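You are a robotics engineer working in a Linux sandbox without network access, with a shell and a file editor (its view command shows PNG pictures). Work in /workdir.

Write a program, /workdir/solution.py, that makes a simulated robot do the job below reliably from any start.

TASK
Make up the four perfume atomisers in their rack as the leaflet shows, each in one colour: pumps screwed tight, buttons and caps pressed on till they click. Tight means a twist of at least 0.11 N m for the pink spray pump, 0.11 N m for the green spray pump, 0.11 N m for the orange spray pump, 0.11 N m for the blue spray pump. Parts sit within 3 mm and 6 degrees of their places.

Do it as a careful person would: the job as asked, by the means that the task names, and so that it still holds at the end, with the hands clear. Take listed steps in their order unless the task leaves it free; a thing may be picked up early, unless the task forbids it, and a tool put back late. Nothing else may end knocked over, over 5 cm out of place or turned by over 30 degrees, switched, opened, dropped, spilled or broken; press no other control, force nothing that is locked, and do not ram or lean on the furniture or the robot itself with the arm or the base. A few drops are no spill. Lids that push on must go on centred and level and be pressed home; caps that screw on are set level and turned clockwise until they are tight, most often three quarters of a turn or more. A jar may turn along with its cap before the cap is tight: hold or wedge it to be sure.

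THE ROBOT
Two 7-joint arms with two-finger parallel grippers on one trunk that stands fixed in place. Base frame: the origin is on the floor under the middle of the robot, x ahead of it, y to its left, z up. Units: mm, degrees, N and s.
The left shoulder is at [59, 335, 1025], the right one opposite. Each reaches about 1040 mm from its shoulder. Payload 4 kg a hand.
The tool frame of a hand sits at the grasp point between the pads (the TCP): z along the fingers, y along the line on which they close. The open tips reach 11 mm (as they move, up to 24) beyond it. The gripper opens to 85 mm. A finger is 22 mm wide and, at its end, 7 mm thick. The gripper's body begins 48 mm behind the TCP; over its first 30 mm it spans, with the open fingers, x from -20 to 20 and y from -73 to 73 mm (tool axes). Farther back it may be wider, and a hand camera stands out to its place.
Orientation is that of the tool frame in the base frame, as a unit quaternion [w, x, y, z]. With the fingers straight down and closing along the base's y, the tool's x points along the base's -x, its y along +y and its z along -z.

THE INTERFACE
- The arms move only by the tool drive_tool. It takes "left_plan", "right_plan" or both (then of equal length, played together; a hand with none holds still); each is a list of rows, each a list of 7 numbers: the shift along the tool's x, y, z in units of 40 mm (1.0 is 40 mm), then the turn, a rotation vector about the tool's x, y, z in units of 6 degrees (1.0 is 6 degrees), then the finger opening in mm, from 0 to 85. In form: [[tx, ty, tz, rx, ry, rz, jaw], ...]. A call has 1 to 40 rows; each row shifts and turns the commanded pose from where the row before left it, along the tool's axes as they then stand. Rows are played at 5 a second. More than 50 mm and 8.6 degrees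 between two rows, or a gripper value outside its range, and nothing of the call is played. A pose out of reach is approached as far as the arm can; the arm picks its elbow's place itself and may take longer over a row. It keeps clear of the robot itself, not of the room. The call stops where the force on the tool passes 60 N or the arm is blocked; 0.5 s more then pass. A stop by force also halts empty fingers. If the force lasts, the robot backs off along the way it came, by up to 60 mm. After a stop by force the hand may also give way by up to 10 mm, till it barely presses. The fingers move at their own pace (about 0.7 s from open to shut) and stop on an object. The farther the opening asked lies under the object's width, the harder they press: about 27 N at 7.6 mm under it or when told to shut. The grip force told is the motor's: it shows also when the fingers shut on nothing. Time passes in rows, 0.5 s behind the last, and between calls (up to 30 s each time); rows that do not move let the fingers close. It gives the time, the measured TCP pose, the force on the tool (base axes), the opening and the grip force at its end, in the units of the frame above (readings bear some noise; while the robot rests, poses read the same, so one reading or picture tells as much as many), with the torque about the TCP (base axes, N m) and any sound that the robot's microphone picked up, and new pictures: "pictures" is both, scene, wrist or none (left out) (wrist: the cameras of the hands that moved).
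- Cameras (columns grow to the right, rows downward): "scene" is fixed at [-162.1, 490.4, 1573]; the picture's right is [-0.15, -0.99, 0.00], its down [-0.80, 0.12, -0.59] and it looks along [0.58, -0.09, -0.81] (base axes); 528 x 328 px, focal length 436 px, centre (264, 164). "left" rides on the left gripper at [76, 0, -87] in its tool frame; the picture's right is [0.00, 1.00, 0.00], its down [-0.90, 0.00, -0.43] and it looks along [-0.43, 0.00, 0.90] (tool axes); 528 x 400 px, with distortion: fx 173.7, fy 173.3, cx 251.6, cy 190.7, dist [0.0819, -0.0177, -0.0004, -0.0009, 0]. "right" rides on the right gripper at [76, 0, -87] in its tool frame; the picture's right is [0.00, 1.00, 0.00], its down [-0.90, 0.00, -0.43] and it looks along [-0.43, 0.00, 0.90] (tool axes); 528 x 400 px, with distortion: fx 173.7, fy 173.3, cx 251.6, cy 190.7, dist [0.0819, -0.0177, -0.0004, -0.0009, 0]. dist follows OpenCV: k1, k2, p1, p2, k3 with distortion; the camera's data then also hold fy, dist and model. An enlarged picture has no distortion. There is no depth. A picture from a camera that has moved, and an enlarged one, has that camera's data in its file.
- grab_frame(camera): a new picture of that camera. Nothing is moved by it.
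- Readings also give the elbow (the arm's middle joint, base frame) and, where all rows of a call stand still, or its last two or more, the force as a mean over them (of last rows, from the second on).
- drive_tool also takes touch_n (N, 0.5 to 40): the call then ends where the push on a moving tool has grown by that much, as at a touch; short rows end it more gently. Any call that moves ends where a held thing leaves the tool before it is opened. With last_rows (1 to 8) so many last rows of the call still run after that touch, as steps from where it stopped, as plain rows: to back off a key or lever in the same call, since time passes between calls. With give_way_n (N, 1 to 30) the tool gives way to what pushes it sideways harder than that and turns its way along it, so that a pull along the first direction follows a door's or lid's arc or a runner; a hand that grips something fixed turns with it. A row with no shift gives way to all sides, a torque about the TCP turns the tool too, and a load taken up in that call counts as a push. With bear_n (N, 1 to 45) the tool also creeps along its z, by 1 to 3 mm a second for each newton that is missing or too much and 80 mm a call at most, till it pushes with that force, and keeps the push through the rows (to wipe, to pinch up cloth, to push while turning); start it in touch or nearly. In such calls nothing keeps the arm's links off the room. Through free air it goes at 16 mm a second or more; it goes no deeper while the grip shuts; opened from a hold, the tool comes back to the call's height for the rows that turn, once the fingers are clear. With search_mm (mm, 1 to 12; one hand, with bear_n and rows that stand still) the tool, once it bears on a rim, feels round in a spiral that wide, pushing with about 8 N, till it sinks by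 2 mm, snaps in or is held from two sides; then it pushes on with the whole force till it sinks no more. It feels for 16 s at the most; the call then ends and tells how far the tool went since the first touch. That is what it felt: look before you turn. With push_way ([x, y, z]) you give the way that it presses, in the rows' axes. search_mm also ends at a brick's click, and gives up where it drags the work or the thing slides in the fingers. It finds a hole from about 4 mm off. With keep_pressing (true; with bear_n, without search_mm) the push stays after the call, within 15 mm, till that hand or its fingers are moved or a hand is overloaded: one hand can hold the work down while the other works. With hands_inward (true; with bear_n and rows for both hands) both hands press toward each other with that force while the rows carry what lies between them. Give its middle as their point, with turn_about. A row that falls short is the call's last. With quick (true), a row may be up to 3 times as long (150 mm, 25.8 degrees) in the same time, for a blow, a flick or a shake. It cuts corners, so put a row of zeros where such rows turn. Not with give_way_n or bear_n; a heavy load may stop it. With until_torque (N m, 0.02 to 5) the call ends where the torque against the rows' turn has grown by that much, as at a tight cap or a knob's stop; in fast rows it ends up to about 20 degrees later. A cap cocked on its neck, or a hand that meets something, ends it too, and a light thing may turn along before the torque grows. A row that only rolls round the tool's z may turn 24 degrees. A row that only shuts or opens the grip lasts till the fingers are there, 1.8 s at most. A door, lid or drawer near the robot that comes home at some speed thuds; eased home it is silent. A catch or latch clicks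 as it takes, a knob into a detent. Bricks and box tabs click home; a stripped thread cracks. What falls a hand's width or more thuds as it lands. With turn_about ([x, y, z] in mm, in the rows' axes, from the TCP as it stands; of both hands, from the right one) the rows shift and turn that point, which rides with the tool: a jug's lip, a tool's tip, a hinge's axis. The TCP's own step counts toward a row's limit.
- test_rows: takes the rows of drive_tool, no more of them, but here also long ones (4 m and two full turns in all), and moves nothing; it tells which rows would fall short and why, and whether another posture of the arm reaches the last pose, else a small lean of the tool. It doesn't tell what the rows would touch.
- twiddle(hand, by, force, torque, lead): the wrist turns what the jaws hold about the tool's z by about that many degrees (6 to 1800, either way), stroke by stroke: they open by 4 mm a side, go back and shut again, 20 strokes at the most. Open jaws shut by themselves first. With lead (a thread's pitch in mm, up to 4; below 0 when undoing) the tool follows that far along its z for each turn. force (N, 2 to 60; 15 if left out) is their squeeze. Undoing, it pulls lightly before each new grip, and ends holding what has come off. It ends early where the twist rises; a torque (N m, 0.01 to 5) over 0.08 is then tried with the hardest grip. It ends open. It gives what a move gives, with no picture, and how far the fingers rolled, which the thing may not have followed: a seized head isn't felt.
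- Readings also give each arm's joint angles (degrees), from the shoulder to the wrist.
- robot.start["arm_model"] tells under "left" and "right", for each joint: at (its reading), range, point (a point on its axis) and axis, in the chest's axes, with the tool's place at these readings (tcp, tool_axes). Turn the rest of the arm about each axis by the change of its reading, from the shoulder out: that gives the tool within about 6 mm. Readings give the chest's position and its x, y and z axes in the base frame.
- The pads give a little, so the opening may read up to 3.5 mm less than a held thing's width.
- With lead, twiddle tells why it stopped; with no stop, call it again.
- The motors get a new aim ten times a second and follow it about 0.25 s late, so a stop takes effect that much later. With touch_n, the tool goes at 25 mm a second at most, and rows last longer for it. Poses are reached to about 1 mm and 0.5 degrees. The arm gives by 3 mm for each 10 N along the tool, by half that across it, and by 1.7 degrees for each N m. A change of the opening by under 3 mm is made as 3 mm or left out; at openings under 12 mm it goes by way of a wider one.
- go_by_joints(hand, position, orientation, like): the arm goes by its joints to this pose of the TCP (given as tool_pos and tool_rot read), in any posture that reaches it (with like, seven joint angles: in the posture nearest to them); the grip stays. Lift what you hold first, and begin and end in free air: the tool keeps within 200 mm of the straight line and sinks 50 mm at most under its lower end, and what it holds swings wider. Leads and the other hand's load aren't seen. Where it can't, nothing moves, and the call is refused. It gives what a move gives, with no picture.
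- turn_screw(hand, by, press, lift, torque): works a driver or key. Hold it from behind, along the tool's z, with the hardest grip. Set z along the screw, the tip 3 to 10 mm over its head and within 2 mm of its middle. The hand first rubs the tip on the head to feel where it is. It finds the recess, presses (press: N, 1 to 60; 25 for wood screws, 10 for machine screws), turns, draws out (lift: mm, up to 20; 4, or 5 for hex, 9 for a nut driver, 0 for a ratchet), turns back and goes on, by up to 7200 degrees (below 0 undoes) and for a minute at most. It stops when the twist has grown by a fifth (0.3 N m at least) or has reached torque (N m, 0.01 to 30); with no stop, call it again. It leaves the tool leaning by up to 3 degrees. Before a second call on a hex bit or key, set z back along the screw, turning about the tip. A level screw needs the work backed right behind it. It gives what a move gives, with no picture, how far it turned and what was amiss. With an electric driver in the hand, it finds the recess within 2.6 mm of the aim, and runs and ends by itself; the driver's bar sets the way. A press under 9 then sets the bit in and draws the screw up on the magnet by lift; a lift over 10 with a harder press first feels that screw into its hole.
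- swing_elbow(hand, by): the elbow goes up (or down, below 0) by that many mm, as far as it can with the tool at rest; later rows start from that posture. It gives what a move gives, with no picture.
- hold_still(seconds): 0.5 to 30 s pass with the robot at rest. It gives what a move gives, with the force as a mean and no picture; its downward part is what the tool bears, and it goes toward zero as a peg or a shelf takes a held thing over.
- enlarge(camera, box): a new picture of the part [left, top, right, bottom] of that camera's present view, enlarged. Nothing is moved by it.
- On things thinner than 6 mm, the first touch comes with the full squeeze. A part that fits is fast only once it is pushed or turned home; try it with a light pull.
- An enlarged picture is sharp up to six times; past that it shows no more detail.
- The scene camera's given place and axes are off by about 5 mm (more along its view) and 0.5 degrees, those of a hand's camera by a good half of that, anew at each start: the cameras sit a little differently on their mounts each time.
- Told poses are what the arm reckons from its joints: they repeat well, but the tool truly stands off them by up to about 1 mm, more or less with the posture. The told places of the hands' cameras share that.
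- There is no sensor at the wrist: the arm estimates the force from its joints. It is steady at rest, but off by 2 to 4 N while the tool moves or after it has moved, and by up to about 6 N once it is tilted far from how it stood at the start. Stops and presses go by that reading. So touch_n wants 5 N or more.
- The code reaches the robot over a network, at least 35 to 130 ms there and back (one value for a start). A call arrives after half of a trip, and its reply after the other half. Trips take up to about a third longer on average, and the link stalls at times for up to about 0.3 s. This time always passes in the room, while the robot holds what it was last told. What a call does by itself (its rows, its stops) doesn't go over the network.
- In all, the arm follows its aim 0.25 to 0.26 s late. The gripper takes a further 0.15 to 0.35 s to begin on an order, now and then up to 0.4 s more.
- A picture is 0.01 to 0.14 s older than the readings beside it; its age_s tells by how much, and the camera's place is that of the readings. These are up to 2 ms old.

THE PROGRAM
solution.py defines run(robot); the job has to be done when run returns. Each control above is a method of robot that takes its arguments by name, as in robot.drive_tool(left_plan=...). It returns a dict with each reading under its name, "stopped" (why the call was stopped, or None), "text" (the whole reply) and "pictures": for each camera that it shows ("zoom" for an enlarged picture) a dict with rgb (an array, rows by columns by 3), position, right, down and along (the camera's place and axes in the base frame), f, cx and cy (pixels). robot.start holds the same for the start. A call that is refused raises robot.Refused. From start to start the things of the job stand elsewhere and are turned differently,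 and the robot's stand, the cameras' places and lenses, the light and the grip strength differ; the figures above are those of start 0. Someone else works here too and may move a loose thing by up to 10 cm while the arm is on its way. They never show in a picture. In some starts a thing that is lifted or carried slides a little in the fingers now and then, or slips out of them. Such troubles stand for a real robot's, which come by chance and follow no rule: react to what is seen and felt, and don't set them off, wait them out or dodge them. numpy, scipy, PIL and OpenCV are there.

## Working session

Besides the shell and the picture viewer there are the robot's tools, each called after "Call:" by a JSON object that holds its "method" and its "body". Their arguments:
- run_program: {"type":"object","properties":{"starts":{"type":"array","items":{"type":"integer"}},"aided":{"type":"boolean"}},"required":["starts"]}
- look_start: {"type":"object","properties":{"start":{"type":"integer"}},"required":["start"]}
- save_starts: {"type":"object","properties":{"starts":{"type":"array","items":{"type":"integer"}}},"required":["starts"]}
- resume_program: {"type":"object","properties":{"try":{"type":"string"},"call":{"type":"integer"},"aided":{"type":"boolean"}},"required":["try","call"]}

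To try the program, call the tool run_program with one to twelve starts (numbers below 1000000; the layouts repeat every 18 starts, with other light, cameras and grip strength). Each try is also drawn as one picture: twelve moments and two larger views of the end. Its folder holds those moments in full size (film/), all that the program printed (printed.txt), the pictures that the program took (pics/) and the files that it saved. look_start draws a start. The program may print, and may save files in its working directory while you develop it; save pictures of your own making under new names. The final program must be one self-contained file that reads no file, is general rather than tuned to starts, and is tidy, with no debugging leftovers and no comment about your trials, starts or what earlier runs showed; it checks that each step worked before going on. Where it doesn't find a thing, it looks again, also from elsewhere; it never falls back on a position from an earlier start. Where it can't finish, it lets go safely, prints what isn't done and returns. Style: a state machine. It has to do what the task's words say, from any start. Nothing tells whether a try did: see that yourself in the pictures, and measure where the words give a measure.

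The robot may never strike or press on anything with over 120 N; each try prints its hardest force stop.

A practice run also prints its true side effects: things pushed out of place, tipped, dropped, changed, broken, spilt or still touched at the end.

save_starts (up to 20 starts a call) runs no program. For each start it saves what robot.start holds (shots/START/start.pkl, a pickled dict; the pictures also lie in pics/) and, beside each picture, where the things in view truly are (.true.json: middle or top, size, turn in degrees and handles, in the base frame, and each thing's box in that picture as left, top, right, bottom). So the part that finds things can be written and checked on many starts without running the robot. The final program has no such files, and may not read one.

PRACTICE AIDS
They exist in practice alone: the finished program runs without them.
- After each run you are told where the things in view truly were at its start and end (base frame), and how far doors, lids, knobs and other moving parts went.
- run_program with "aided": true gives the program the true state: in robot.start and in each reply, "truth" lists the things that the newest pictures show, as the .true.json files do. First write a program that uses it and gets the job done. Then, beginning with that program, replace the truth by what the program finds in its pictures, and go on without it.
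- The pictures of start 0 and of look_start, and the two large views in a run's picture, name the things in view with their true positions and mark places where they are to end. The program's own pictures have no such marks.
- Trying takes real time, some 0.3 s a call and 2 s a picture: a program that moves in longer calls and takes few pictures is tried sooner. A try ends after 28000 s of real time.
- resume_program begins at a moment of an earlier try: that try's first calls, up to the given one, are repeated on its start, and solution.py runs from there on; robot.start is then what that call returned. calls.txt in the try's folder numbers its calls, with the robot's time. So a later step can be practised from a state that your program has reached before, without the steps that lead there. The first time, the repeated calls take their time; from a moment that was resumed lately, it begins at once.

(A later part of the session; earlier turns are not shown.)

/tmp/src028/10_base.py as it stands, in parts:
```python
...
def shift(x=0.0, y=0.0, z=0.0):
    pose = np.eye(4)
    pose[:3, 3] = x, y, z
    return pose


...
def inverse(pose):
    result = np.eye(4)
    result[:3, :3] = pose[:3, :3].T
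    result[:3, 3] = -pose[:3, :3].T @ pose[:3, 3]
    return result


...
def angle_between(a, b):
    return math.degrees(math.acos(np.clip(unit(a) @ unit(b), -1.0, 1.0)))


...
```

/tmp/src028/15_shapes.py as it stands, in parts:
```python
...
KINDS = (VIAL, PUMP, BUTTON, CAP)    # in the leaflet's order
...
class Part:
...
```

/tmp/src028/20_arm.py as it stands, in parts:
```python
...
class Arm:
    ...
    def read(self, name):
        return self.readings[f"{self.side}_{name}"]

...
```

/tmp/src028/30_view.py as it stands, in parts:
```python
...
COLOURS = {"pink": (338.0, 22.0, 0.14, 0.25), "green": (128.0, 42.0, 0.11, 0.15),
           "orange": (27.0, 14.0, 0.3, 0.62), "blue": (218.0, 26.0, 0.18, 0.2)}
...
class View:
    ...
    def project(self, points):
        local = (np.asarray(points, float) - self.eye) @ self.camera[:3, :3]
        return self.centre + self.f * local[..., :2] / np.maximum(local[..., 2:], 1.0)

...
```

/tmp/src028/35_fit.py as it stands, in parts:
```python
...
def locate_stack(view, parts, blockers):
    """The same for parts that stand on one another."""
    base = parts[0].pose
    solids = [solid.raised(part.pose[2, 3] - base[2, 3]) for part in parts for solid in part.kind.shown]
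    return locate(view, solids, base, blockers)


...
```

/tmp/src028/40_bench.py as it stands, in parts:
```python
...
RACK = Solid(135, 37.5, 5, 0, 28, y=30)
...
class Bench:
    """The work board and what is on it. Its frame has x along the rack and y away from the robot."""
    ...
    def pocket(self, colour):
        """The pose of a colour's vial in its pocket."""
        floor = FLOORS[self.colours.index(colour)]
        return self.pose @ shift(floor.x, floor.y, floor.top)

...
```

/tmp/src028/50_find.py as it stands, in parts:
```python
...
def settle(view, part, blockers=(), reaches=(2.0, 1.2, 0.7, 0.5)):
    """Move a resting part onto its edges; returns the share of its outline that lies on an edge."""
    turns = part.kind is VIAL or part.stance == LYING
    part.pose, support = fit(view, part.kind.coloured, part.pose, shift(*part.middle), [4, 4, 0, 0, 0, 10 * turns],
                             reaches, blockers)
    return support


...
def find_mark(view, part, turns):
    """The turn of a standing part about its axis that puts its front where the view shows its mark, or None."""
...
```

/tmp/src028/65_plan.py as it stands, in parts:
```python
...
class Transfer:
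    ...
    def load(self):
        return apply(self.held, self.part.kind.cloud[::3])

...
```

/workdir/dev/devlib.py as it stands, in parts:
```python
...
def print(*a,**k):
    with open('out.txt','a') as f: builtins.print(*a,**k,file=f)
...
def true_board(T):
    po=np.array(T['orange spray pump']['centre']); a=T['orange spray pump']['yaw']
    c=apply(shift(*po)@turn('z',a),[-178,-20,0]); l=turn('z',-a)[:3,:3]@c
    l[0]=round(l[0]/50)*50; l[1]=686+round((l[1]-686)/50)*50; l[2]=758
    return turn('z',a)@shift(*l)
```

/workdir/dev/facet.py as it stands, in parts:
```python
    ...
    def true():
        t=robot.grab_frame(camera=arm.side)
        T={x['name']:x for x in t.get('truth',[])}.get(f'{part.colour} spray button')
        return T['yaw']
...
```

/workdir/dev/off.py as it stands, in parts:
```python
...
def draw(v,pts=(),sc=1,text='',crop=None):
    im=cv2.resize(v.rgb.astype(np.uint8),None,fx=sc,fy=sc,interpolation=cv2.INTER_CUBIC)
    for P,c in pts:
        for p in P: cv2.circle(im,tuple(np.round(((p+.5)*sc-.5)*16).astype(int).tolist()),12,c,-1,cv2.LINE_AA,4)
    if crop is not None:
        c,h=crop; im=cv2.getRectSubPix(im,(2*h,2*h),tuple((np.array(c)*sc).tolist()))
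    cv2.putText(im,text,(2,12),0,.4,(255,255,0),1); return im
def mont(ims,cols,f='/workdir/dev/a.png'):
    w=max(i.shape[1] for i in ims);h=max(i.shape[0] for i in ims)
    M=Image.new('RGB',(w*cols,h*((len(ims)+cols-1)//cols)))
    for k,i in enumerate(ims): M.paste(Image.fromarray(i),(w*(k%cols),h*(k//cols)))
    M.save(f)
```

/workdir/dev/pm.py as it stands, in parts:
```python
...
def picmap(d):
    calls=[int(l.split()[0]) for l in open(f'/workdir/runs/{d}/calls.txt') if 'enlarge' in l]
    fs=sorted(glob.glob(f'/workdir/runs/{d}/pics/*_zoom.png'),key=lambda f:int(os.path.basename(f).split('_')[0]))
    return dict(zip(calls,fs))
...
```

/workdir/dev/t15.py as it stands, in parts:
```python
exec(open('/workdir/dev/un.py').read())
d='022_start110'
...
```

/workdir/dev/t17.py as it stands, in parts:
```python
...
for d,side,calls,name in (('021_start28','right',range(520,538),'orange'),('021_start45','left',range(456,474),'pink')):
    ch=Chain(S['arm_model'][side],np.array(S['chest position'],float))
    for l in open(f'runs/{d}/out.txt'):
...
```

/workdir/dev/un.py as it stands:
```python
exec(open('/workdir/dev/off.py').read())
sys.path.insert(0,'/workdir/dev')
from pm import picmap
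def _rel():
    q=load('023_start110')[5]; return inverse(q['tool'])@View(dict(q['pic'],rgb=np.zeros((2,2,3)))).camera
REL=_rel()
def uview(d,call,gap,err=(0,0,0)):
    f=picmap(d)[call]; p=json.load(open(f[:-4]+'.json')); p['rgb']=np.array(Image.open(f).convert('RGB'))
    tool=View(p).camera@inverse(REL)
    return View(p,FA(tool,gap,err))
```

Call:
{"method": "run_program", "body": {"starts": [112,113,114,115,116,117,118,119,120,121,122,123]}}

```text
start 112: the program ran to its end; ended at 1289 s after 721 calls; force stops 0; side effects: none; picture: runs/028_start112/film.png
truly, at the start (base frame, mm): pink perfume vial middle [783.0, 23.0, 788.0], turned 16.0 degrees; green perfume vial middle [621.0, 379.0, 788.0], turned 114.0 degrees; orange perfume vial middle [796.0, 296.0, 788.0], turned 158.0 degrees; blue perfume vial middle [582.0, 280.0, 788.0], turned -4.0 degrees; pink spray pump middle [706.0, -183.0, 798.0], turned -90.0 degrees; pink spray button middle [550.0, 143.0, 763.0], turned 103.0 degrees; pink atomiser cap middle [595.0, 21.0, 771.0], turned 117.0 degrees; green spray pump middle [706.0, -293.0, 798.0], turned -90.0 degrees; green spray button middle [615.0, 64.0, 763.0], turned -2.0 degrees; green atomiser cap middle [781.0, -261.0, 771.0], turned -64.0 degrees; orange spray pump middle [706.0, -128.0, 798.0], turned -90.0 degrees; orange spray button middle [594.0, 428.0, 745.0], turned -118.0 degrees; orange atomiser cap middle [540.0, -237.0, 771.0], turned -177.0 degrees; blue spray pump middle [706.0, -238.0, 798.0], turned -90.0 degrees; blue spray button middle [643.0, -9.0, 763.0], turned -137.0 degrees; blue atomiser cap middle [552.0, -62.0, 771.0], turned 71.0 degrees
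truly, at the end (base frame, mm): pink perfume vial middle [725.0, 146.0, 798.0], turned -90.0 degrees; green perfume vial middle [725.0, 83.0, 798.0], turned -91.0 degrees; orange perfume vial middle [724.0, 18.0, 798.0], turned -92.0 degrees; blue perfume vial middle [724.0, -46.0, 798.0], turned -91.0 degrees; pink spray pump middle [725.0, 146.0, 814.0], turned -70.0 degrees; pink spray button middle [725.0, 146.0, 849.0], turned -90.0 degrees; pink atomiser cap middle [725.0, 146.0, 847.0], turned 131.0 degrees; green spray pump middle [725.0, 83.0, 814.0], turned -58.0 degrees; green spray button middle [725.0, 83.0, 849.0], turned -91.0 degrees; green atomiser cap middle [725.0, 83.0, 847.0], turned -33.0 degrees; orange spray pump middle [724.0, 18.0, 814.0], turned -80.0 degrees; orange spray button middle [724.0, 18.0, 849.0], turned -89.0 degrees; orange atomiser cap middle [724.0, 18.0, 847.0], turned -161.0 degrees; blue spray pump middle [724.0, -46.0, 814.0], turned -82.0 degrees; blue spray button middle [724.0, -46.0, 849.0], turned -91.0 degrees; blue atomiser cap middle [724.0, -46.0, 847.0], turned 64.0 degrees
orange button, PICK: it is no longer where it was
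All four atomisers are made up.

start 113: the program ran to its end; ended at 1244 s after 718 calls; force stops 0; side effects: none; picture: runs/028_start113/film.png
truly, at the start (base frame, mm): pink perfume vial middle [774.0, 197.0, 788.0], turned 34.0 degrees; green perfume vial middle [575.0, 80.0, 788.0], turned -119.0 degrees; orange perfume vial middle [731.0, 333.0, 788.0], turned 163.0 degrees; blue perfume vial middle [556.0, 193.0, 788.0], turned -61.0 degrees; pink spray pump middle [706.0, -233.0, 798.0], turned -90.0 degrees; pink spray button middle [603.0, 258.0, 763.0], turned 138.0 degrees; pink atomiser cap middle [799.0, -122.0, 771.0], turned 108.0 degrees; green spray pump middle [706.0, -343.0, 798.0], turned -90.0 degrees; green spray button middle [784.0, 310.0, 763.0], turned 119.0 degrees; green atomiser cap middle [626.0, -141.0, 771.0], turned 29.0 degrees; orange spray pump middle [706.0, -178.0, 798.0], turned -90.0 degrees; orange spray button middle [642.0, 191.0, 763.0], turned 109.0 degrees; orange atomiser cap middle [571.0, -65.0, 771.0], turned -12.0 degrees; blue spray pump middle [706.0, -288.0, 798.0], turned -90.0 degrees; blue spray button middle [716.0, 256.0, 763.0], turned 134.0 degrees; blue atomiser cap middle [631.0, -346.0, 771.0], turned -56.0 degrees
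truly, at the end (base frame, mm): pink perfume vial middle [725.0, 96.0, 798.0], turned -91.0 degrees; green perfume vial middle [724.0, 32.0, 798.0], turned -92.0 degrees; orange perfume vial middle [724.0, -33.0, 798.0], turned -90.0 degrees; blue perfume vial middle [724.0, -96.0, 798.0], turned -91.0 degrees; pink spray pump middle [725.0, 96.0, 814.0], turned -74.0 degrees; pink spray button middle [725.0, 96.0, 849.0], turned -89.0 degrees; pink atomiser cap middle [725.0, 96.0, 847.0], turned 126.0 degrees; green spray pump middle [724.0, 32.0, 814.0], turned -63.0 degrees; green spray button middle [724.0, 32.0, 849.0], turned -89.0 degrees; green atomiser cap middle [724.0, 32.0, 847.0], turned 42.0 degrees; orange spray pump middle [724.0, -33.0, 814.0], turned -81.0 degrees; orange spray button middle [724.0, -33.0, 849.0], turned -90.0 degrees; orange atomiser cap middle [724.0, -33.0, 847.0], turned -14.0 degrees; blue spray pump middle [724.0, -96.0, 814.0], turned -71.0 degrees; blue spray button middle [724.0, -96.0, 849.0], turned -91.0 degrees; blue atomiser cap middle [724.0, -96.0, 847.0], turned -37.0 degrees
All four atomisers are made up.

start 114: the program ran to its end; ended at 1168 s after 663 calls; force stops 0; side effects: none; picture: runs/028_start114/film.png
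truly, at the start (base frame, mm): pink perfume vial middle [511.0, -273.0, 788.0], turned -67.0 degrees; green perfume vial middle [637.0, -324.0, 788.0], turned -179.0 degrees; orange perfume vial middle [574.0, -565.0, 788.0], turned -53.0 degrees; blue perfume vial middle [653.0, -158.0, 788.0], turned 98.0 degrees; pink spray pump middle [370.0, -628.0, 798.0], turned -135.0 degrees; pink spray button middle [374.0, -416.0, 763.0], turned -100.0 degrees; pink atomiser cap middle [418.0, -473.0, 771.0], turned -32.0 degrees; green spray pump middle [292.0, -706.0, 798.0], turned -135.0 degrees; green spray button middle [786.0, -286.0, 763.0], turned 2.0 degrees; green atomiser cap middle [190.0, -618.0, 771.0], turned 65.0 degrees; orange spray pump middle [409.0, -590.0, 798.0], turned -135.0 degrees; orange atomiser cap middle [318.0, -752.0, 771.0], turned 28.0 degrees; blue spray pump middle [331.0, -667.0, 798.0], turned -135.0 degrees; blue spray button middle [607.0, -270.0, 763.0], turned 98.0 degrees; blue atomiser cap middle [475.0, -645.0, 771.0], turned -169.0 degrees; atomiser rack middle [542.0, -471.0, 772.0], turned -135.0 degrees
truly, at the end (base frame, mm): pink perfume vial middle [616.0, -410.0, 798.0], turned -136.0 degrees; green perfume vial middle [570.0, -455.0, 798.0], turned -136.0 degrees; orange perfume vial middle [525.0, -500.0, 798.0], turned -136.0 degrees; blue perfume vial middle [480.0, -545.0, 798.0], turned -136.0 degrees; pink spray pump middle [616.0, -410.0, 814.0], turned -100.0 degrees; pink spray button middle [616.0, -410.0, 849.0], turned -134.0 degrees; pink atomiser cap middle [616.0, -410.0, 847.0], turned -26.0 degrees; green spray pump middle [570.0, -455.0, 814.0], turned -88.0 degrees; green atomiser cap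 middle [570.0, -455.0, 847.0], turned 35.0 degrees; orange spray pump middle [525.0, -500.0, 814.0], turned -126.0 degrees; orange atomiser cap middle [525.0, -500.0, 847.0], turned 68.0 degrees; blue spray pump middle [480.0, -545.0, 814.0], turned -132.0 degrees; blue spray button middle [480.0, -545.0, 849.0], turned -136.0 degrees; blue atomiser cap middle [480.0, -545.0, 847.0], turned -166.0 degrees; atomiser rack middle [542.0, -472.0, 772.0], turned -135.0 degrees; atomiser work board middle [521.0, -450.0, 771.0], turned -135.0 degrees
All four atomisers are made up.

start 115: the program ran to its end; ended at 1257 s after 711 calls; force stops 0; side effects: none; picture: runs/028_start115/film.png
truly, at the start (base frame, mm): pink perfume vial middle [804.0, 139.0, 788.0], turned -21.0 degrees; green perfume vial middle [610.0, 281.0, 788.0], turned -26.0 degrees; orange perfume vial middle [790.0, 202.0, 788.0], turned -55.0 degrees; blue perfume vial middle [704.0, 334.0, 788.0], turned -133.0 degrees; pink spray pump middle [706.0, -133.0, 798.0], turned -90.0 degrees; pink spray button middle [627.0, 332.0, 763.0], turned 144.0 degrees; pink atomiser cap middle [607.0, -106.0, 771.0], turned -22.0 degrees; green spray pump middle [706.0, -243.0, 798.0], turned -90.0 degrees; green spray button middle [568.0, 464.0, 763.0], turned -21.0 degrees; green atomiser cap middle [787.0, -228.0, 771.0], turned -115.0 degrees; orange spray pump middle [706.0, -78.0, 798.0], turned -90.0 degrees; orange spray button middle [780.0, 382.0, 763.0], turned -155.0 degrees; orange atomiser cap middle [623.0, 16.0, 771.0], turned -77.0 degrees; blue spray pump middle [706.0, -188.0, 798.0], turned -90.0 degrees; blue spray button middle [743.0, 270.0, 763.0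], turned 163.0 degrees; blue atomiser cap middle [545.0, -95.0, 771.0], turned 81.0 degrees
truly, at the end (base frame, mm): pink perfume vial middle [725.0, 195.0, 798.0], turned -90.0 degrees; green perfume vial middle [725.0, 131.0, 798.0], turned -91.0 degrees; orange perfume vial middle [724.0, 67.0, 798.0], turned -90.0 degrees; blue perfume vial middle [724.0, 3.0, 798.0], turned -90.0 degrees; pink spray pump middle [725.0, 195.0, 814.0], turned -98.0 degrees; pink spray button middle [725.0, 195.0, 849.0], turned -89.0 degrees; pink atomiser cap middle [725.0, 195.0, 847.0], turned 12.0 degrees; green spray pump middle [725.0, 131.0, 814.0], turned -70.0 degrees; green spray button middle [725.0, 131.0, 849.0], turned -87.0 degrees; green atomiser cap middle [725.0, 131.0, 847.0], turned -96.0 degrees; orange spray pump middle [724.0, 67.0, 814.0], turned -73.0 degrees; orange spray button middle [724.0, 67.0, 849.0], turned -94.0 degrees; orange atomiser cap middle [724.0, 67.0, 847.0], turned -67.0 degrees; blue spray pump middle [724.0, 3.0, 814.0], turned -78.0 degrees; blue spray button middle [724.0, 3.0, 849.0], turned -90.0 degrees; blue atomiser cap middle [724.0, 3.0, 847.0], turned 100.0 degrees
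pink pump, INSERT: it doesn't go in
All four atomisers are made up.

start 116: the program ran to its end; ended at 1381 s after 779 calls; force stops 0; side effects: none; picture: runs/028_start116/film.png
truly, at the start (base frame, mm): pink perfume vial middle [685.0, 265.0, 788.0], turned -145.0 degrees; green perfume vial middle [589.0, 245.0, 788.0], turned 62.0 degrees; orange perfume vial middle [795.0, 94.0, 788.0], turned 71.0 degrees; blue perfume vial middle [749.0, 277.0, 788.0], turned 8.0 degrees; pink spray pump middle [706.0, -283.0, 798.0], turned -90.0 degrees; pink spray button middle [675.0, 172.0, 763.0], turned 37.0 degrees; pink atomiser cap middle [562.0, -178.0, 771.0], turned 120.0 degrees; green spray pump middle [706.0, -393.0, 798.0], turned -90.0 degrees; green spray button middle [542.0, -100.0, 763.0], turned -6.0 degrees; green atomiser cap middle [759.0, -471.0, 753.0], turned -144.0 degrees; orange spray pump middle [706.0, -228.0, 798.0], turned -90.0 degrees; orange spray button middle [686.0, 359.0, 746.0], turned 98.0 degrees; orange atomiser cap middle [644.0, -175.0, 771.0], turned -83.0 degrees; blue spray pump middle [706.0, -338.0, 798.0], turned -90.0 degrees; blue spray button middle [804.0, 314.0, 763.0], turned 173.0 degrees; blue atomiser cap middle [638.0, -90.0, 771.0], turned 2.0 degrees
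truly, at the end (base frame, mm): pink perfume vial middle [726.0, 46.0, 798.0], turned -90.0 degrees; green perfume vial middle [725.0, -17.0, 798.0], turned -91.0 degrees; orange perfume vial middle [724.0, -82.0, 798.0], turned -91.0 degrees; blue perfume vial middle [724.0, -146.0, 798.0], turned -91.0 degrees; pink spray pump middle [726.0, 46.0, 814.0], turned -61.0 degrees; pink spray button middle [726.0, 46.0, 849.0], turned -89.0 degrees; pink atomiser cap middle [726.0, 46.0, 847.0], turned 135.0 degrees; green spray pump middle [725.0, -17.0, 814.0], turned -65.0 degrees; green spray button middle [725.0, -17.0, 849.0], turned -89.0 degrees; green atomiser cap middle [725.0, -17.0, 847.0], turned 138.0 degrees; orange spray pump middle [724.0, -82.0, 814.0], turned -86.0 degrees; orange atomiser cap middle [724.0, -82.0, 847.0], turned -78.0 degrees; blue spray pump middle [724.0, -146.0, 814.0], turned -75.0 degrees; blue atomiser cap middle [724.0, -146.0, 847.0], turned -13.0 degrees; purple pyjama shorts middle [840.0, 536.0, 773.0], its own corners (two of the hem, then the upper outer ends) [[794.0, 546.0, 741.0], [803.0, 417.0, 741.0], [907.0, 417.0, 746.0], [933.0, 566.0, 742.0]], the middle of its top edge [860.0, 460.0, 741.0], 18% lying open
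All four atomisers are made up.

start 117: the program ran to its end; ended at 1346 s after 714 calls; force stops 0; side effects: none; picture: runs/028_start117/film.png
truly, at the start (base frame, mm): pink perfume vial middle [408.0, 429.0, 788.0], turned -27.0 degrees; green perfume vial middle [359.0, 539.0, 788.0], turned -155.0 degrees; orange perfume vial middle [353.0, 719.0, 788.0], turned 26.0 degrees; blue perfume vial middle [297.0, 632.0, 788.0], turned -152.0 degrees; pink spray pump middle [699.0, 299.0, 798.0], turned -45.0 degrees; pink spray button middle [395.0, 570.0, 763.0], turned -132.0 degrees; pink atomiser cap middle [752.0, 366.0, 771.0], turned -2.0 degrees; green spray pump middle [777.0, 221.0, 798.0], turned -45.0 degrees; green spray button middle [414.0, 478.0, 763.0], turned -145.0 degrees; green atomiser cap middle [821.0, 252.0, 771.0], turned -163.0 degrees; orange spray pump middle [661.0, 338.0, 798.0], turned -45.0 degrees; orange spray button middle [327.0, 782.0, 746.0], turned 48.0 degrees; orange atomiser cap middle [767.0, 298.0, 771.0], turned -155.0 degrees; blue spray pump middle [738.0, 260.0, 798.0], turned -45.0 degrees; blue spray button middle [397.0, 651.0, 763.0], turned -51.0 degrees; blue atomiser cap middle [485.0, 331.0, 771.0], turned 103.0 degrees
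truly, at the end (base frame, mm): pink perfume vial middle [480.0, 546.0, 798.0], turned -46.0 degrees; green perfume vial middle [525.0, 500.0, 798.0], turned -45.0 degrees; orange perfume vial middle [570.0, 454.0, 798.0], turned -46.0 degrees; blue perfume vial middle [615.0, 408.0, 798.0], turned -45.0 degrees; pink spray pump middle [480.0, 546.0, 814.0], turned -19.0 degrees; pink spray button middle [480.0, 546.0, 849.0], turned -44.0 degrees; pink atomiser cap middle [480.0, 546.0, 847.0], turned 27.0 degrees; green spray pump middle [525.0, 500.0, 814.0], turned -13.0 degrees; green spray button middle [525.0, 500.0, 849.0], turned -43.0 degrees; green atomiser cap middle [525.0, 500.0, 847.0], turned -172.0 degrees; orange spray pump middle [570.0, 454.0, 814.0], turned -31.0 degrees; orange spray button middle [570.0, 454.0, 849.0], turned -44.0 degrees; orange atomiser cap middle [570.0, 454.0, 847.0], turned 173.0 degrees; blue spray pump middle [615.0, 408.0, 814.0], turned -34.0 degrees; blue spray button middle [615.0, 408.0, 849.0], turned -44.0 degrees; blue atomiser cap middle [615.0, 408.0, 847.0], turned 112.0 degrees
All four atomisers are made up.

start 118: the program ran to its end; ended at 1392 s after 748 calls; force stops 0; side effects: none; picture: runs/028_start118/film.png
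truly, at the start (base frame, mm): pink perfume vial middle [592.0, -224.0, 788.0], turned 32.0 degrees; green perfume vial middle [453.0, -363.0, 788.0], turned 66.0 degrees; orange perfume vial middle [376.0, -450.0, 788.0], turned -31.0 degrees; blue perfume vial middle [537.0, -364.0, 788.0], turned -146.0 degrees; pink spray pump middle [334.0, -664.0, 798.0], turned -135.0 degrees; pink spray button middle [390.0, -381.0, 763.0], turned -40.0 degrees; pink atomiser cap middle [567.0, -552.0, 771.0], turned -119.0 degrees; green spray pump middle [257.0, -742.0, 798.0], turned -135.0 degrees; green spray button middle [527.0, -588.0, 763.0], turned 72.0 degrees; green atomiser cap middle [351.0, -733.0, 771.0], turned -129.0 degrees; orange spray pump middle [373.0, -625.0, 798.0], turned -135.0 degrees; orange spray button middle [464.0, -448.0, 763.0], turned 29.0 degrees; orange atomiser cap middle [327.0, -515.0, 771.0], turned -107.0 degrees; blue spray pump middle [296.0, -703.0, 798.0], turned -135.0 degrees; blue atomiser cap middle [190.0, -670.0, 771.0], turned -90.0 degrees
truly, at the end (base frame, mm): pink perfume vial middle [581.0, -443.0, 798.0], turned -136.0 degrees; green perfume vial middle [535.0, -488.0, 798.0], turned -136.0 degrees; orange perfume vial middle [490.0, -534.0, 798.0], turned -135.0 degrees; blue perfume vial middle [445.0, -579.0, 798.0], turned -135.0 degrees; pink spray pump middle [581.0, -443.0, 814.0], turned -104.0 degrees; pink spray button middle [581.0, -443.0, 849.0], turned -135.0 degrees; pink atomiser cap middle [581.0, -443.0, 847.0], turned -102.0 degrees; green spray pump middle [535.0, -488.0, 814.0], turned -93.0 degrees; green spray button middle [535.0, -488.0, 849.0], turned -132.0 degrees; green atomiser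 cap middle [535.0, -488.0, 847.0], turned -88.0 degrees; orange spray pump middle [490.0, -534.0, 814.0], turned -116.0 degrees; orange spray button middle [490.0, -534.0, 849.0], turned -134.0 degrees; orange atomiser cap middle [490.0, -534.0, 847.0], turned -27.0 degrees; blue spray pump middle [445.0, -579.0, 814.0], turned -107.0 degrees; blue atomiser cap middle [445.0, -579.0, 847.0], turned -47.0 degrees; atomiser rack middle [507.0, -506.0, 772.0], turned -135.0 degrees
pink vial, INSERT: it has slid in the fingers
green vial, INSERT: it has slid in the fingers
pink button, PICK: it is no longer where it was
All four atomisers are made up.

start 119: the program ran to its end; ended at 1437 s after 796 calls; force stops 0; side effects: none; picture: runs/028_start119/film.png
truly, at the start (base frame, mm): pink perfume vial middle [577.0, 77.0, 788.0], turned -169.0 degrees; green perfume vial middle [749.0, 168.0, 788.0], turned -179.0 degrees; orange perfume vial middle [642.0, 383.0, 754.0], turned 68.0 degrees; blue perfume vial middle [582.0, 133.0, 788.0], turned -74.0 degrees; pink spray pump middle [706.0, -283.0, 798.0], turned -90.0 degrees; pink atomiser cap middle [617.0, -14.0, 771.0], turned 108.0 degrees; green spray pump middle [706.0, -393.0, 798.0], turned -90.0 degrees; green spray button middle [785.0, -117.0, 763.0], turned 30.0 degrees; green atomiser cap middle [624.0, -75.0, 771.0], turned 165.0 degrees; orange spray pump middle [706.0, -228.0, 798.0], turned -90.0 degrees; orange spray button middle [602.0, 194.0, 763.0], turned 150.0 degrees; orange atomiser cap middle [588.0, -403.0, 771.0], turned 93.0 degrees; blue spray pump middle [706.0, -338.0, 798.0], turned -90.0 degrees; blue spray button middle [760.0, 240.0, 763.0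], turned -73.0 degrees; blue atomiser cap middle [562.0, -155.0, 771.0], turned 42.0 degrees; atomiser rack middle [716.0, -50.0, 772.0], turned -90.0 degrees
truly, at the end (base frame, mm): pink perfume vial middle [725.0, 46.0, 798.0], turned -90.0 degrees; green perfume vial middle [725.0, -18.0, 798.0], turned -90.0 degrees; orange perfume vial middle [725.0, -82.0, 798.0], turned -91.0 degrees; blue perfume vial middle [725.0, -147.0, 798.0], turned -90.0 degrees; pink spray pump middle [725.0, 46.0, 814.0], turned -45.0 degrees; pink atomiser cap middle [725.0, 46.0, 847.0], turned 107.0 degrees; green spray pump middle [725.0, -18.0, 814.0], turned -65.0 degrees; green atomiser cap middle [725.0, -18.0, 847.0], turned 167.0 degrees; orange spray pump middle [725.0, -82.0, 814.0], turned -86.0 degrees; orange spray button middle [725.0, -82.0, 849.0], turned -88.0 degrees; orange atomiser cap middle [725.0, -82.0, 847.0], turned 128.0 degrees; blue spray pump middle [725.0, -147.0, 814.0], turned -74.0 degrees; blue spray button middle [725.0, -147.0, 849.0], turned -91.0 degrees; blue atomiser cap middle [725.0, -147.0, 847.0], turned 44.0 degrees; purple pyjama shorts middle [840.0, 536.0, 773.0], its own corners (two of the hem, then the upper outer ends) [[794.0, 546.0, 741.0], [803.0, 417.0, 741.0], [907.0, 418.0, 746.0], [933.0, 566.0, 742.0]], the middle of its top edge [860.0, 460.0, 741.0], 18% lying open
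pink button, PICK: it is no longer where it was
blue cap, INSERT: the right arm was stopped: stopped in row 4 (right hand): the held thing left the tool; the commanded pose is now the measured one
All four atomisers are made up.

start 120: the program ran to its end; ended at 1261 s after 708 calls; force stops 0; side effects: none; picture: runs/028_start120/film.png
truly, at the start (base frame, mm): pink perfume vial middle [556.0, 328.0, 754.0], turned -68.0 degrees; green perfume vial middle [736.0, 237.0, 788.0], turned 130.0 degrees; orange perfume vial middle [561.0, 38.0, 788.0], turned -159.0 degrees; blue perfume vial middle [587.0, -27.0, 788.0], turned 6.0 degrees; pink spray pump middle [706.0, -333.0, 798.0], turned -90.0 degrees; pink spray button middle [552.0, 126.0, 763.0], turned -54.0 degrees; pink atomiser cap middle [646.0, -65.0, 771.0], turned -34.0 degrees; green spray pump middle [706.0, -443.0, 798.0], turned -90.0 degrees; green spray button middle [543.0, -175.0, 763.0], turned -132.0 degrees; green atomiser cap middle [634.0, -177.0, 771.0], turned -122.0 degrees; orange spray pump middle [706.0, -278.0, 798.0], turned -90.0 degrees; orange spray button middle [558.0, 183.0, 763.0], turned -84.0 degrees; orange atomiser cap middle [799.0, -369.0, 771.0], turned -127.0 degrees; blue spray pump middle [706.0, -388.0, 798.0], turned -90.0 degrees; blue spray button middle [705.0, 88.0, 763.0], turned -76.0 degrees; blue atomiser cap middle [562.0, -102.0, 771.0], turned 69.0 degrees
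truly, at the end (base frame, mm): pink perfume vial middle [725.0, -3.0, 798.0], turned -90.0 degrees; green perfume vial middle [725.0, -67.0, 798.0], turned -91.0 degrees; orange perfume vial middle [724.0, -131.0, 798.0], turned -91.0 degrees; blue perfume vial middle [724.0, -195.0, 798.0], turned -91.0 degrees; pink spray pump middle [725.0, -3.0, 814.0], turned -64.0 degrees; pink spray button middle [725.0, -3.0, 849.0], turned -90.0 degrees; pink atomiser cap middle [725.0, -3.0, 847.0], turned -23.0 degrees; green spray pump middle [725.0, -67.0, 814.0], turned -54.0 degrees; green spray button middle [725.0, -67.0, 849.0], turned -90.0 degrees; green atomiser cap middle [725.0, -67.0, 847.0], turned -116.0 degrees; orange spray pump middle [724.0, -131.0, 814.0], turned -74.0 degrees; orange spray button middle [724.0, -131.0, 849.0], turned -89.0 degrees; orange atomiser cap middle [724.0, -131.0, 847.0], turned -110.0 degrees; blue spray pump middle [724.0, -195.0, 814.0], turned -79.0 degrees; blue spray button middle [724.0, -195.0, 849.0], turned -90.0 degrees; blue atomiser cap middle [724.0, -195.0, 847.0], turned 50.0 degrees
All four atomisers are made up.

start 121: the program ran to its end; ended at 1316 s after 697 calls; force stops 0; side effects: none; picture: runs/028_start121/film.png
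truly, at the start (base frame, mm): pink perfume vial middle [660.0, 345.0, 788.0], turned 86.0 degrees; green perfume vial middle [591.0, 395.0, 788.0], turned 130.0 degrees; orange perfume vial middle [645.0, 95.0, 788.0], turned 140.0 degrees; blue perfume vial middle [581.0, 141.0, 788.0], turned 98.0 degrees; pink spray pump middle [706.0, -133.0, 798.0], turned -90.0 degrees; pink spray button middle [654.0, -12.0, 763.0], turned 55.0 degrees; pink atomiser cap middle [754.0, -279.0, 753.0], turned 142.0 degrees; green spray pump middle [706.0, -243.0, 798.0], turned -90.0 degrees; green spray button middle [791.0, 346.0, 763.0], turned 10.0 degrees; green atomiser cap middle [588.0, 203.0, 771.0], turned -153.0 degrees; orange spray pump middle [706.0, -78.0, 798.0], turned -90.0 degrees; orange spray button middle [756.0, 378.0, 763.0], turned 13.0 degrees; orange atomiser cap middle [568.0, 2.0, 771.0], turned -133.0 degrees; blue spray pump middle [706.0, -188.0, 798.0], turned -90.0 degrees; blue spray button middle [631.0, 477.0, 745.0], turned 16.0 degrees; blue atomiser cap middle [570.0, -234.0, 771.0], turned 135.0 degrees
truly, at the end (base frame, mm): pink perfume vial middle [725.0, 195.0, 798.0], turned -91.0 degrees; green perfume vial middle [725.0, 131.0, 798.0], turned -91.0 degrees; orange perfume vial middle [725.0, 67.0, 798.0], turned -91.0 degrees; blue perfume vial middle [724.0, 3.0, 798.0], turned -90.0 degrees; pink spray pump middle [725.0, 195.0, 814.0], turned -53.0 degrees; pink spray button middle [725.0, 195.0, 849.0], turned -89.0 degrees; pink atomiser cap middle [725.0, 195.0, 847.0], turned 86.0 degrees; green spray pump middle [725.0, 131.0, 814.0], turned -70.0 degrees; green spray button middle [725.0, 131.0, 849.0], turned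 -90.0 degrees; green atomiser cap middle [725.0, 131.0, 847.0], turned -155.0 degrees; orange spray pump middle [725.0, 67.0, 814.0], turned -74.0 degrees; orange spray button middle [725.0, 67.0, 849.0], turned -90.0 degrees; orange atomiser cap middle [725.0, 67.0, 847.0], turned -124.0 degrees; blue spray pump middle [724.0, 3.0, 814.0], turned -78.0 degrees; blue spray button middle [724.0, 3.0, 849.0], turned -90.0 degrees; blue atomiser cap middle [724.0, 3.0, 847.0], turned 145.0 degrees
All four atomisers are made up.

start 122: the program ran to its end; ended at 1238 s after 685 calls; force stops 0; side effects: none; picture: runs/028_start122/film.png
truly, at the start (base frame, mm): pink perfume vial middle [789.0, 109.0, 788.0], turned 22.0 degrees; green perfume vial middle [743.0, 254.0, 788.0], turned 9.0 degrees; orange perfume vial middle [724.0, 133.0, 788.0], turned -140.0 degrees; blue perfume vial middle [737.0, 201.0, 788.0], turned -149.0 degrees; pink spray pump middle [706.0, -333.0, 798.0], turned -90.0 degrees; pink spray button middle [651.0, -123.0, 763.0], turned -16.0 degrees; pink atomiser cap middle [622.0, -60.0, 771.0], turned -178.0 degrees; green spray pump middle [706.0, -443.0, 798.0], turned -90.0 degrees; green spray button middle [660.0, 278.0, 745.0], turned 71.0 degrees; green atomiser cap middle [634.0, -371.0, 771.0], turned 116.0 degrees; orange spray pump middle [706.0, -278.0, 798.0], turned -90.0 degrees; orange spray button middle [583.0, 5.0, 763.0], turned -29.0 degrees; orange atomiser cap middle [796.0, -342.0, 771.0], turned -72.0 degrees; blue spray pump middle [706.0, -388.0, 798.0], turned -90.0 degrees; blue spray button middle [580.0, 79.0, 763.0], turned 130.0 degrees; blue atomiser cap middle [573.0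, -264.0, 771.0], turned 14.0 degrees
truly, at the end (base frame, mm): pink perfume vial middle [724.0, -3.0, 798.0], turned -90.0 degrees; green perfume vial middle [724.0, -67.0, 798.0], turned -91.0 degrees; orange perfume vial middle [724.0, -131.0, 798.0], turned -90.0 degrees; blue perfume vial middle [724.0, -194.0, 798.0], turned -90.0 degrees; pink spray pump middle [724.0, -3.0, 814.0], turned -64.0 degrees; pink spray button middle [724.0, -3.0, 849.0], turned -90.0 degrees; pink atomiser cap middle [724.0, -3.0, 847.0], turned 178.0 degrees; green spray pump middle [724.0, -67.0, 814.0], turned -53.0 degrees; green spray button middle [724.0, -67.0, 849.0], turned -94.0 degrees; green atomiser cap middle [724.0, -67.0, 847.0], turned 137.0 degrees; orange spray pump middle [724.0, -131.0, 814.0], turned -73.0 degrees; orange spray button middle [724.0, -131.0, 849.0], turned -90.0 degrees; orange atomiser cap middle [724.0, -131.0, 847.0], turned -55.0 degrees; blue spray pump middle [724.0, -194.0, 814.0], turned -79.0 degrees; blue spray button middle [724.0, -194.0, 849.0], turned -90.0 degrees; blue atomiser cap middle [724.0, -194.0, 847.0], turned 25.0 degrees
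All four atomisers are made up.

start 123: the program ran to its end; ended at 1330 s after 727 calls; force stops 0; side effects: none; picture: runs/028_start123/film.png
truly, at the start (base frame, mm): pink perfume vial middle [614.0, -1.0, 788.0], turned -109.0 degrees; green perfume vial middle [588.0, 291.0, 788.0], turned -139.0 degrees; orange perfume vial middle [643.0, -84.0, 788.0], turned -97.0 degrees; blue perfume vial middle [755.0, 245.0, 788.0], turned 121.0 degrees; pink spray pump middle [706.0, -233.0, 798.0], turned -90.0 degrees; pink spray button middle [668.0, 240.0, 763.0], turned -90.0 degrees; pink atomiser cap middle [784.0, -328.0, 771.0], turned 112.0 degrees; green spray pump middle [706.0, -343.0, 798.0], turned -90.0 degrees; green spray button middle [569.0, 223.0, 763.0], turned 80.0 degrees; green atomiser cap middle [569.0, -80.0, 771.0], turned 160.0 degrees; orange spray pump middle [706.0, -178.0, 798.0], turned -90.0 degrees; orange spray button middle [606.0, 353.0, 763.0], turned -24.0 degrees; orange atomiser cap middle [610.0, -413.0, 753.0], turned 139.0 degrees; blue spray pump middle [706.0, -288.0, 798.0], turned -90.0 degrees; blue spray button middle [607.0, 227.0, 763.0], turned 17.0 degrees; blue atomiser cap middle [630.0, -245.0, 771.0], turned 122.0 degrees
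truly, at the end (base frame, mm): pink perfume vial middle [724.0, 96.0, 798.0], turned -91.0 degrees; green perfume vial middle [725.0, 31.0, 798.0], turned -90.0 degrees; orange perfume vial middle [724.0, -32.0, 798.0], turned -91.0 degrees; blue perfume vial middle [724.0, -96.0, 798.0], turned -90.0 degrees; pink spray pump middle [724.0, 96.0, 814.0], turned -73.0 degrees; pink spray button middle [724.0, 96.0, 849.0], turned -92.0 degrees; pink atomiser cap middle [724.0, 96.0, 847.0], turned 144.0 degrees; green spray pump middle [725.0, 31.0, 814.0], turned -61.0 degrees; green spray button middle [725.0, 31.0, 849.0], turned -90.0 degrees; green atomiser cap middle [725.0, 31.0, 847.0], turned -178.0 degrees; orange spray pump middle [724.0, -32.0, 814.0], turned -83.0 degrees; orange spray button middle [724.0, -32.0, 849.0], turned -90.0 degrees; orange atomiser cap middle [724.0, -32.0, 847.0], turned -129.0 degrees; blue spray pump middle [724.0, -96.0, 814.0], turned -71.0 degrees; blue spray button middle [724.0, -96.0, 849.0], turned -86.0 degrees; blue atomiser cap middle [724.0, -96.0, 847.0], turned 127.0 degrees
All four atomisers are made up.
```

```bash
cd /workdir; cat dev/pm.py | head -20; cat > dev/endbtn.py <<'EOF'
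exec(open('/workdir/dev/un.py').read())
from multiprocessing import Pool
def one(d):
    n=int(d.split('start')[1]); S=pickle.load(open(f'/workdir/shots/{n%18}/start.pkl','rb'))
    tj=json.load(open(glob.glob(f'/workdir/shots/{n%18}/pics/*scene.true.json')[0]))
    tj=tj if isinstance(tj,list) else tj['things']
    B=true_board({t['name']:t for t in tj}); b=Bench(B,list(COLOURS)); pm=picmap(d); out=[]; ims=[]
    for c in COLOURS:
        parts=[Part(c,k,b.pocket(c)@shift(z=k.seat)) for k in KINDS[:3]]; m=parts[2].middle
        for call,f in sorted(pm.items()):
            p=json.load(open(f[:-4]+'.json')); off=inverse(B)[:3,:3]@(np.array(p['position'])-m)
            if angle_between(off,[0,-120,160])<2.5 and np.linalg.norm(off)>190:
                v=uview(d,call,85)
                if np.linalg.norm(v.project(m)-[264,200])<40:
                    move,s=locate_stack(v,parts,[(RACK,B)]); seen=replace(parts[2],pose=move@parts[2].pose); settle(v,seen)
                    a=find_mark(v,seen,range(-20,21,4))
                    if a is not None or s>0.8:
                        out.append(None if a is None else round(float(a),1)); ims.append(draw(v,sc=1.5,crop=(v.project(seen.middle),60),text=f'{n} {out[-1]}')); break
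        else: out.append('-')
    return n,out,ims
with Pool(2) as P: R=P.map(one,[os.path.basename(d) for d in sorted(glob.glob('/workdir/runs/'+sys.argv[1]+'_*'))])
for n,o,_ in R: print(n,o)
mont([i for r in R for i in r[2]],8)
EOF
ls shots | head -20 | tr '\n' ' '; ls shots/4/pics; python3 dev/endbtn.py 028
```

```text
import sys,glob,json,os
from PIL import Image,ImageDraw
def picmap(d):
    calls=[int(l.split()[0]) for l in open(f'/workdir/runs/{d}/calls.txt') if 'enlarge' in l]
    fs=sorted(glob.glob(f'/workdir/runs/{d}/pics/*_zoom.png'),key=lambda f:int(os.path.basename(f).split('_')[0]))
    return dict(zip(calls,fs))
if __name__=='__main__':
    d=sys.argv[1]; M=picmap(d); ns=[int(x) for x in sys.argv[2:]]; cols=3 if len(ns)>4 else 2; W,H=(440,333) if cols==3 else (528,400)
    im=Image.new('RGB',(cols*W,((len(ns)+cols-1)//cols)*H))
    for k,n in enumerate(ns):
        p=Image.open(M[n]).convert('RGB').resize((W,H)); ImageDraw.Draw(p).text((4,4),str(n),fill='yellow'); im.paste(p,(k%cols*W,k//cols*H))
    im.save('/workdir/dev/a.png')
0 1 10 11 12 13 14 15 16 17 2 3 4 5 6 7 8 9 000_left.json
000_left.png
000_left.true.json
000_right.json
000_right.png
000_right.true.json
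000_scene.json
000_scene.png
000_scene.true.json
112 [-1.8, -2.5, 0.4, -1.0]
113 [1.2, 0.4, -0.8, 0.5]
114 [0.4, '-', 0.1, -0.1]
115 [-1.0, '-', -5.1, 0.0]
116 [-0.5, 1.2, -0.9, '-']
117 [-1.9, 2.2, '-', 0.1]
118 ['-', '-', '-', '-']
119 [-1.5, -1.9, 1.8, -2.3]
120 [-0.4, 0.6, -0.1, -0.3]
121 [1.5, 0.0, 0.2, -0.0]
122 [0.6, -5.2, -0.7, '-']
123 ['-', '-', '-', 5.4]
```

```bash
cd /workdir; sed -i 's/<2.5 and/<5.5 and/; s/\[264,200\])<40/[264,200])<70/' dev/endbtn.py; python3 dev/endbtn.py 028
```

```text
112 [-1.8, -2.5, 0.4, -1.0]
113 [1.2, 0.4, -0.8, 0.5]
114 [0.4, 0.8, 0.1, -0.1]
115 [-1.0, 3.2, -5.1, 0.0]
116 [-0.5, 1.2, -0.9, '-']
117 [-1.9, 2.2, 1.4, 0.1]
118 ['-', '-', '-', '-']
119 [-1.5, -1.9, 1.8, -2.3]
120 [-0.4, 0.6, -0.1, -0.3]
121 [1.5, 0.0, 0.2, -0.0]
122 [0.6, -5.2, -0.7, -1.7]
123 ['-', '-', '-', 5.4]
```

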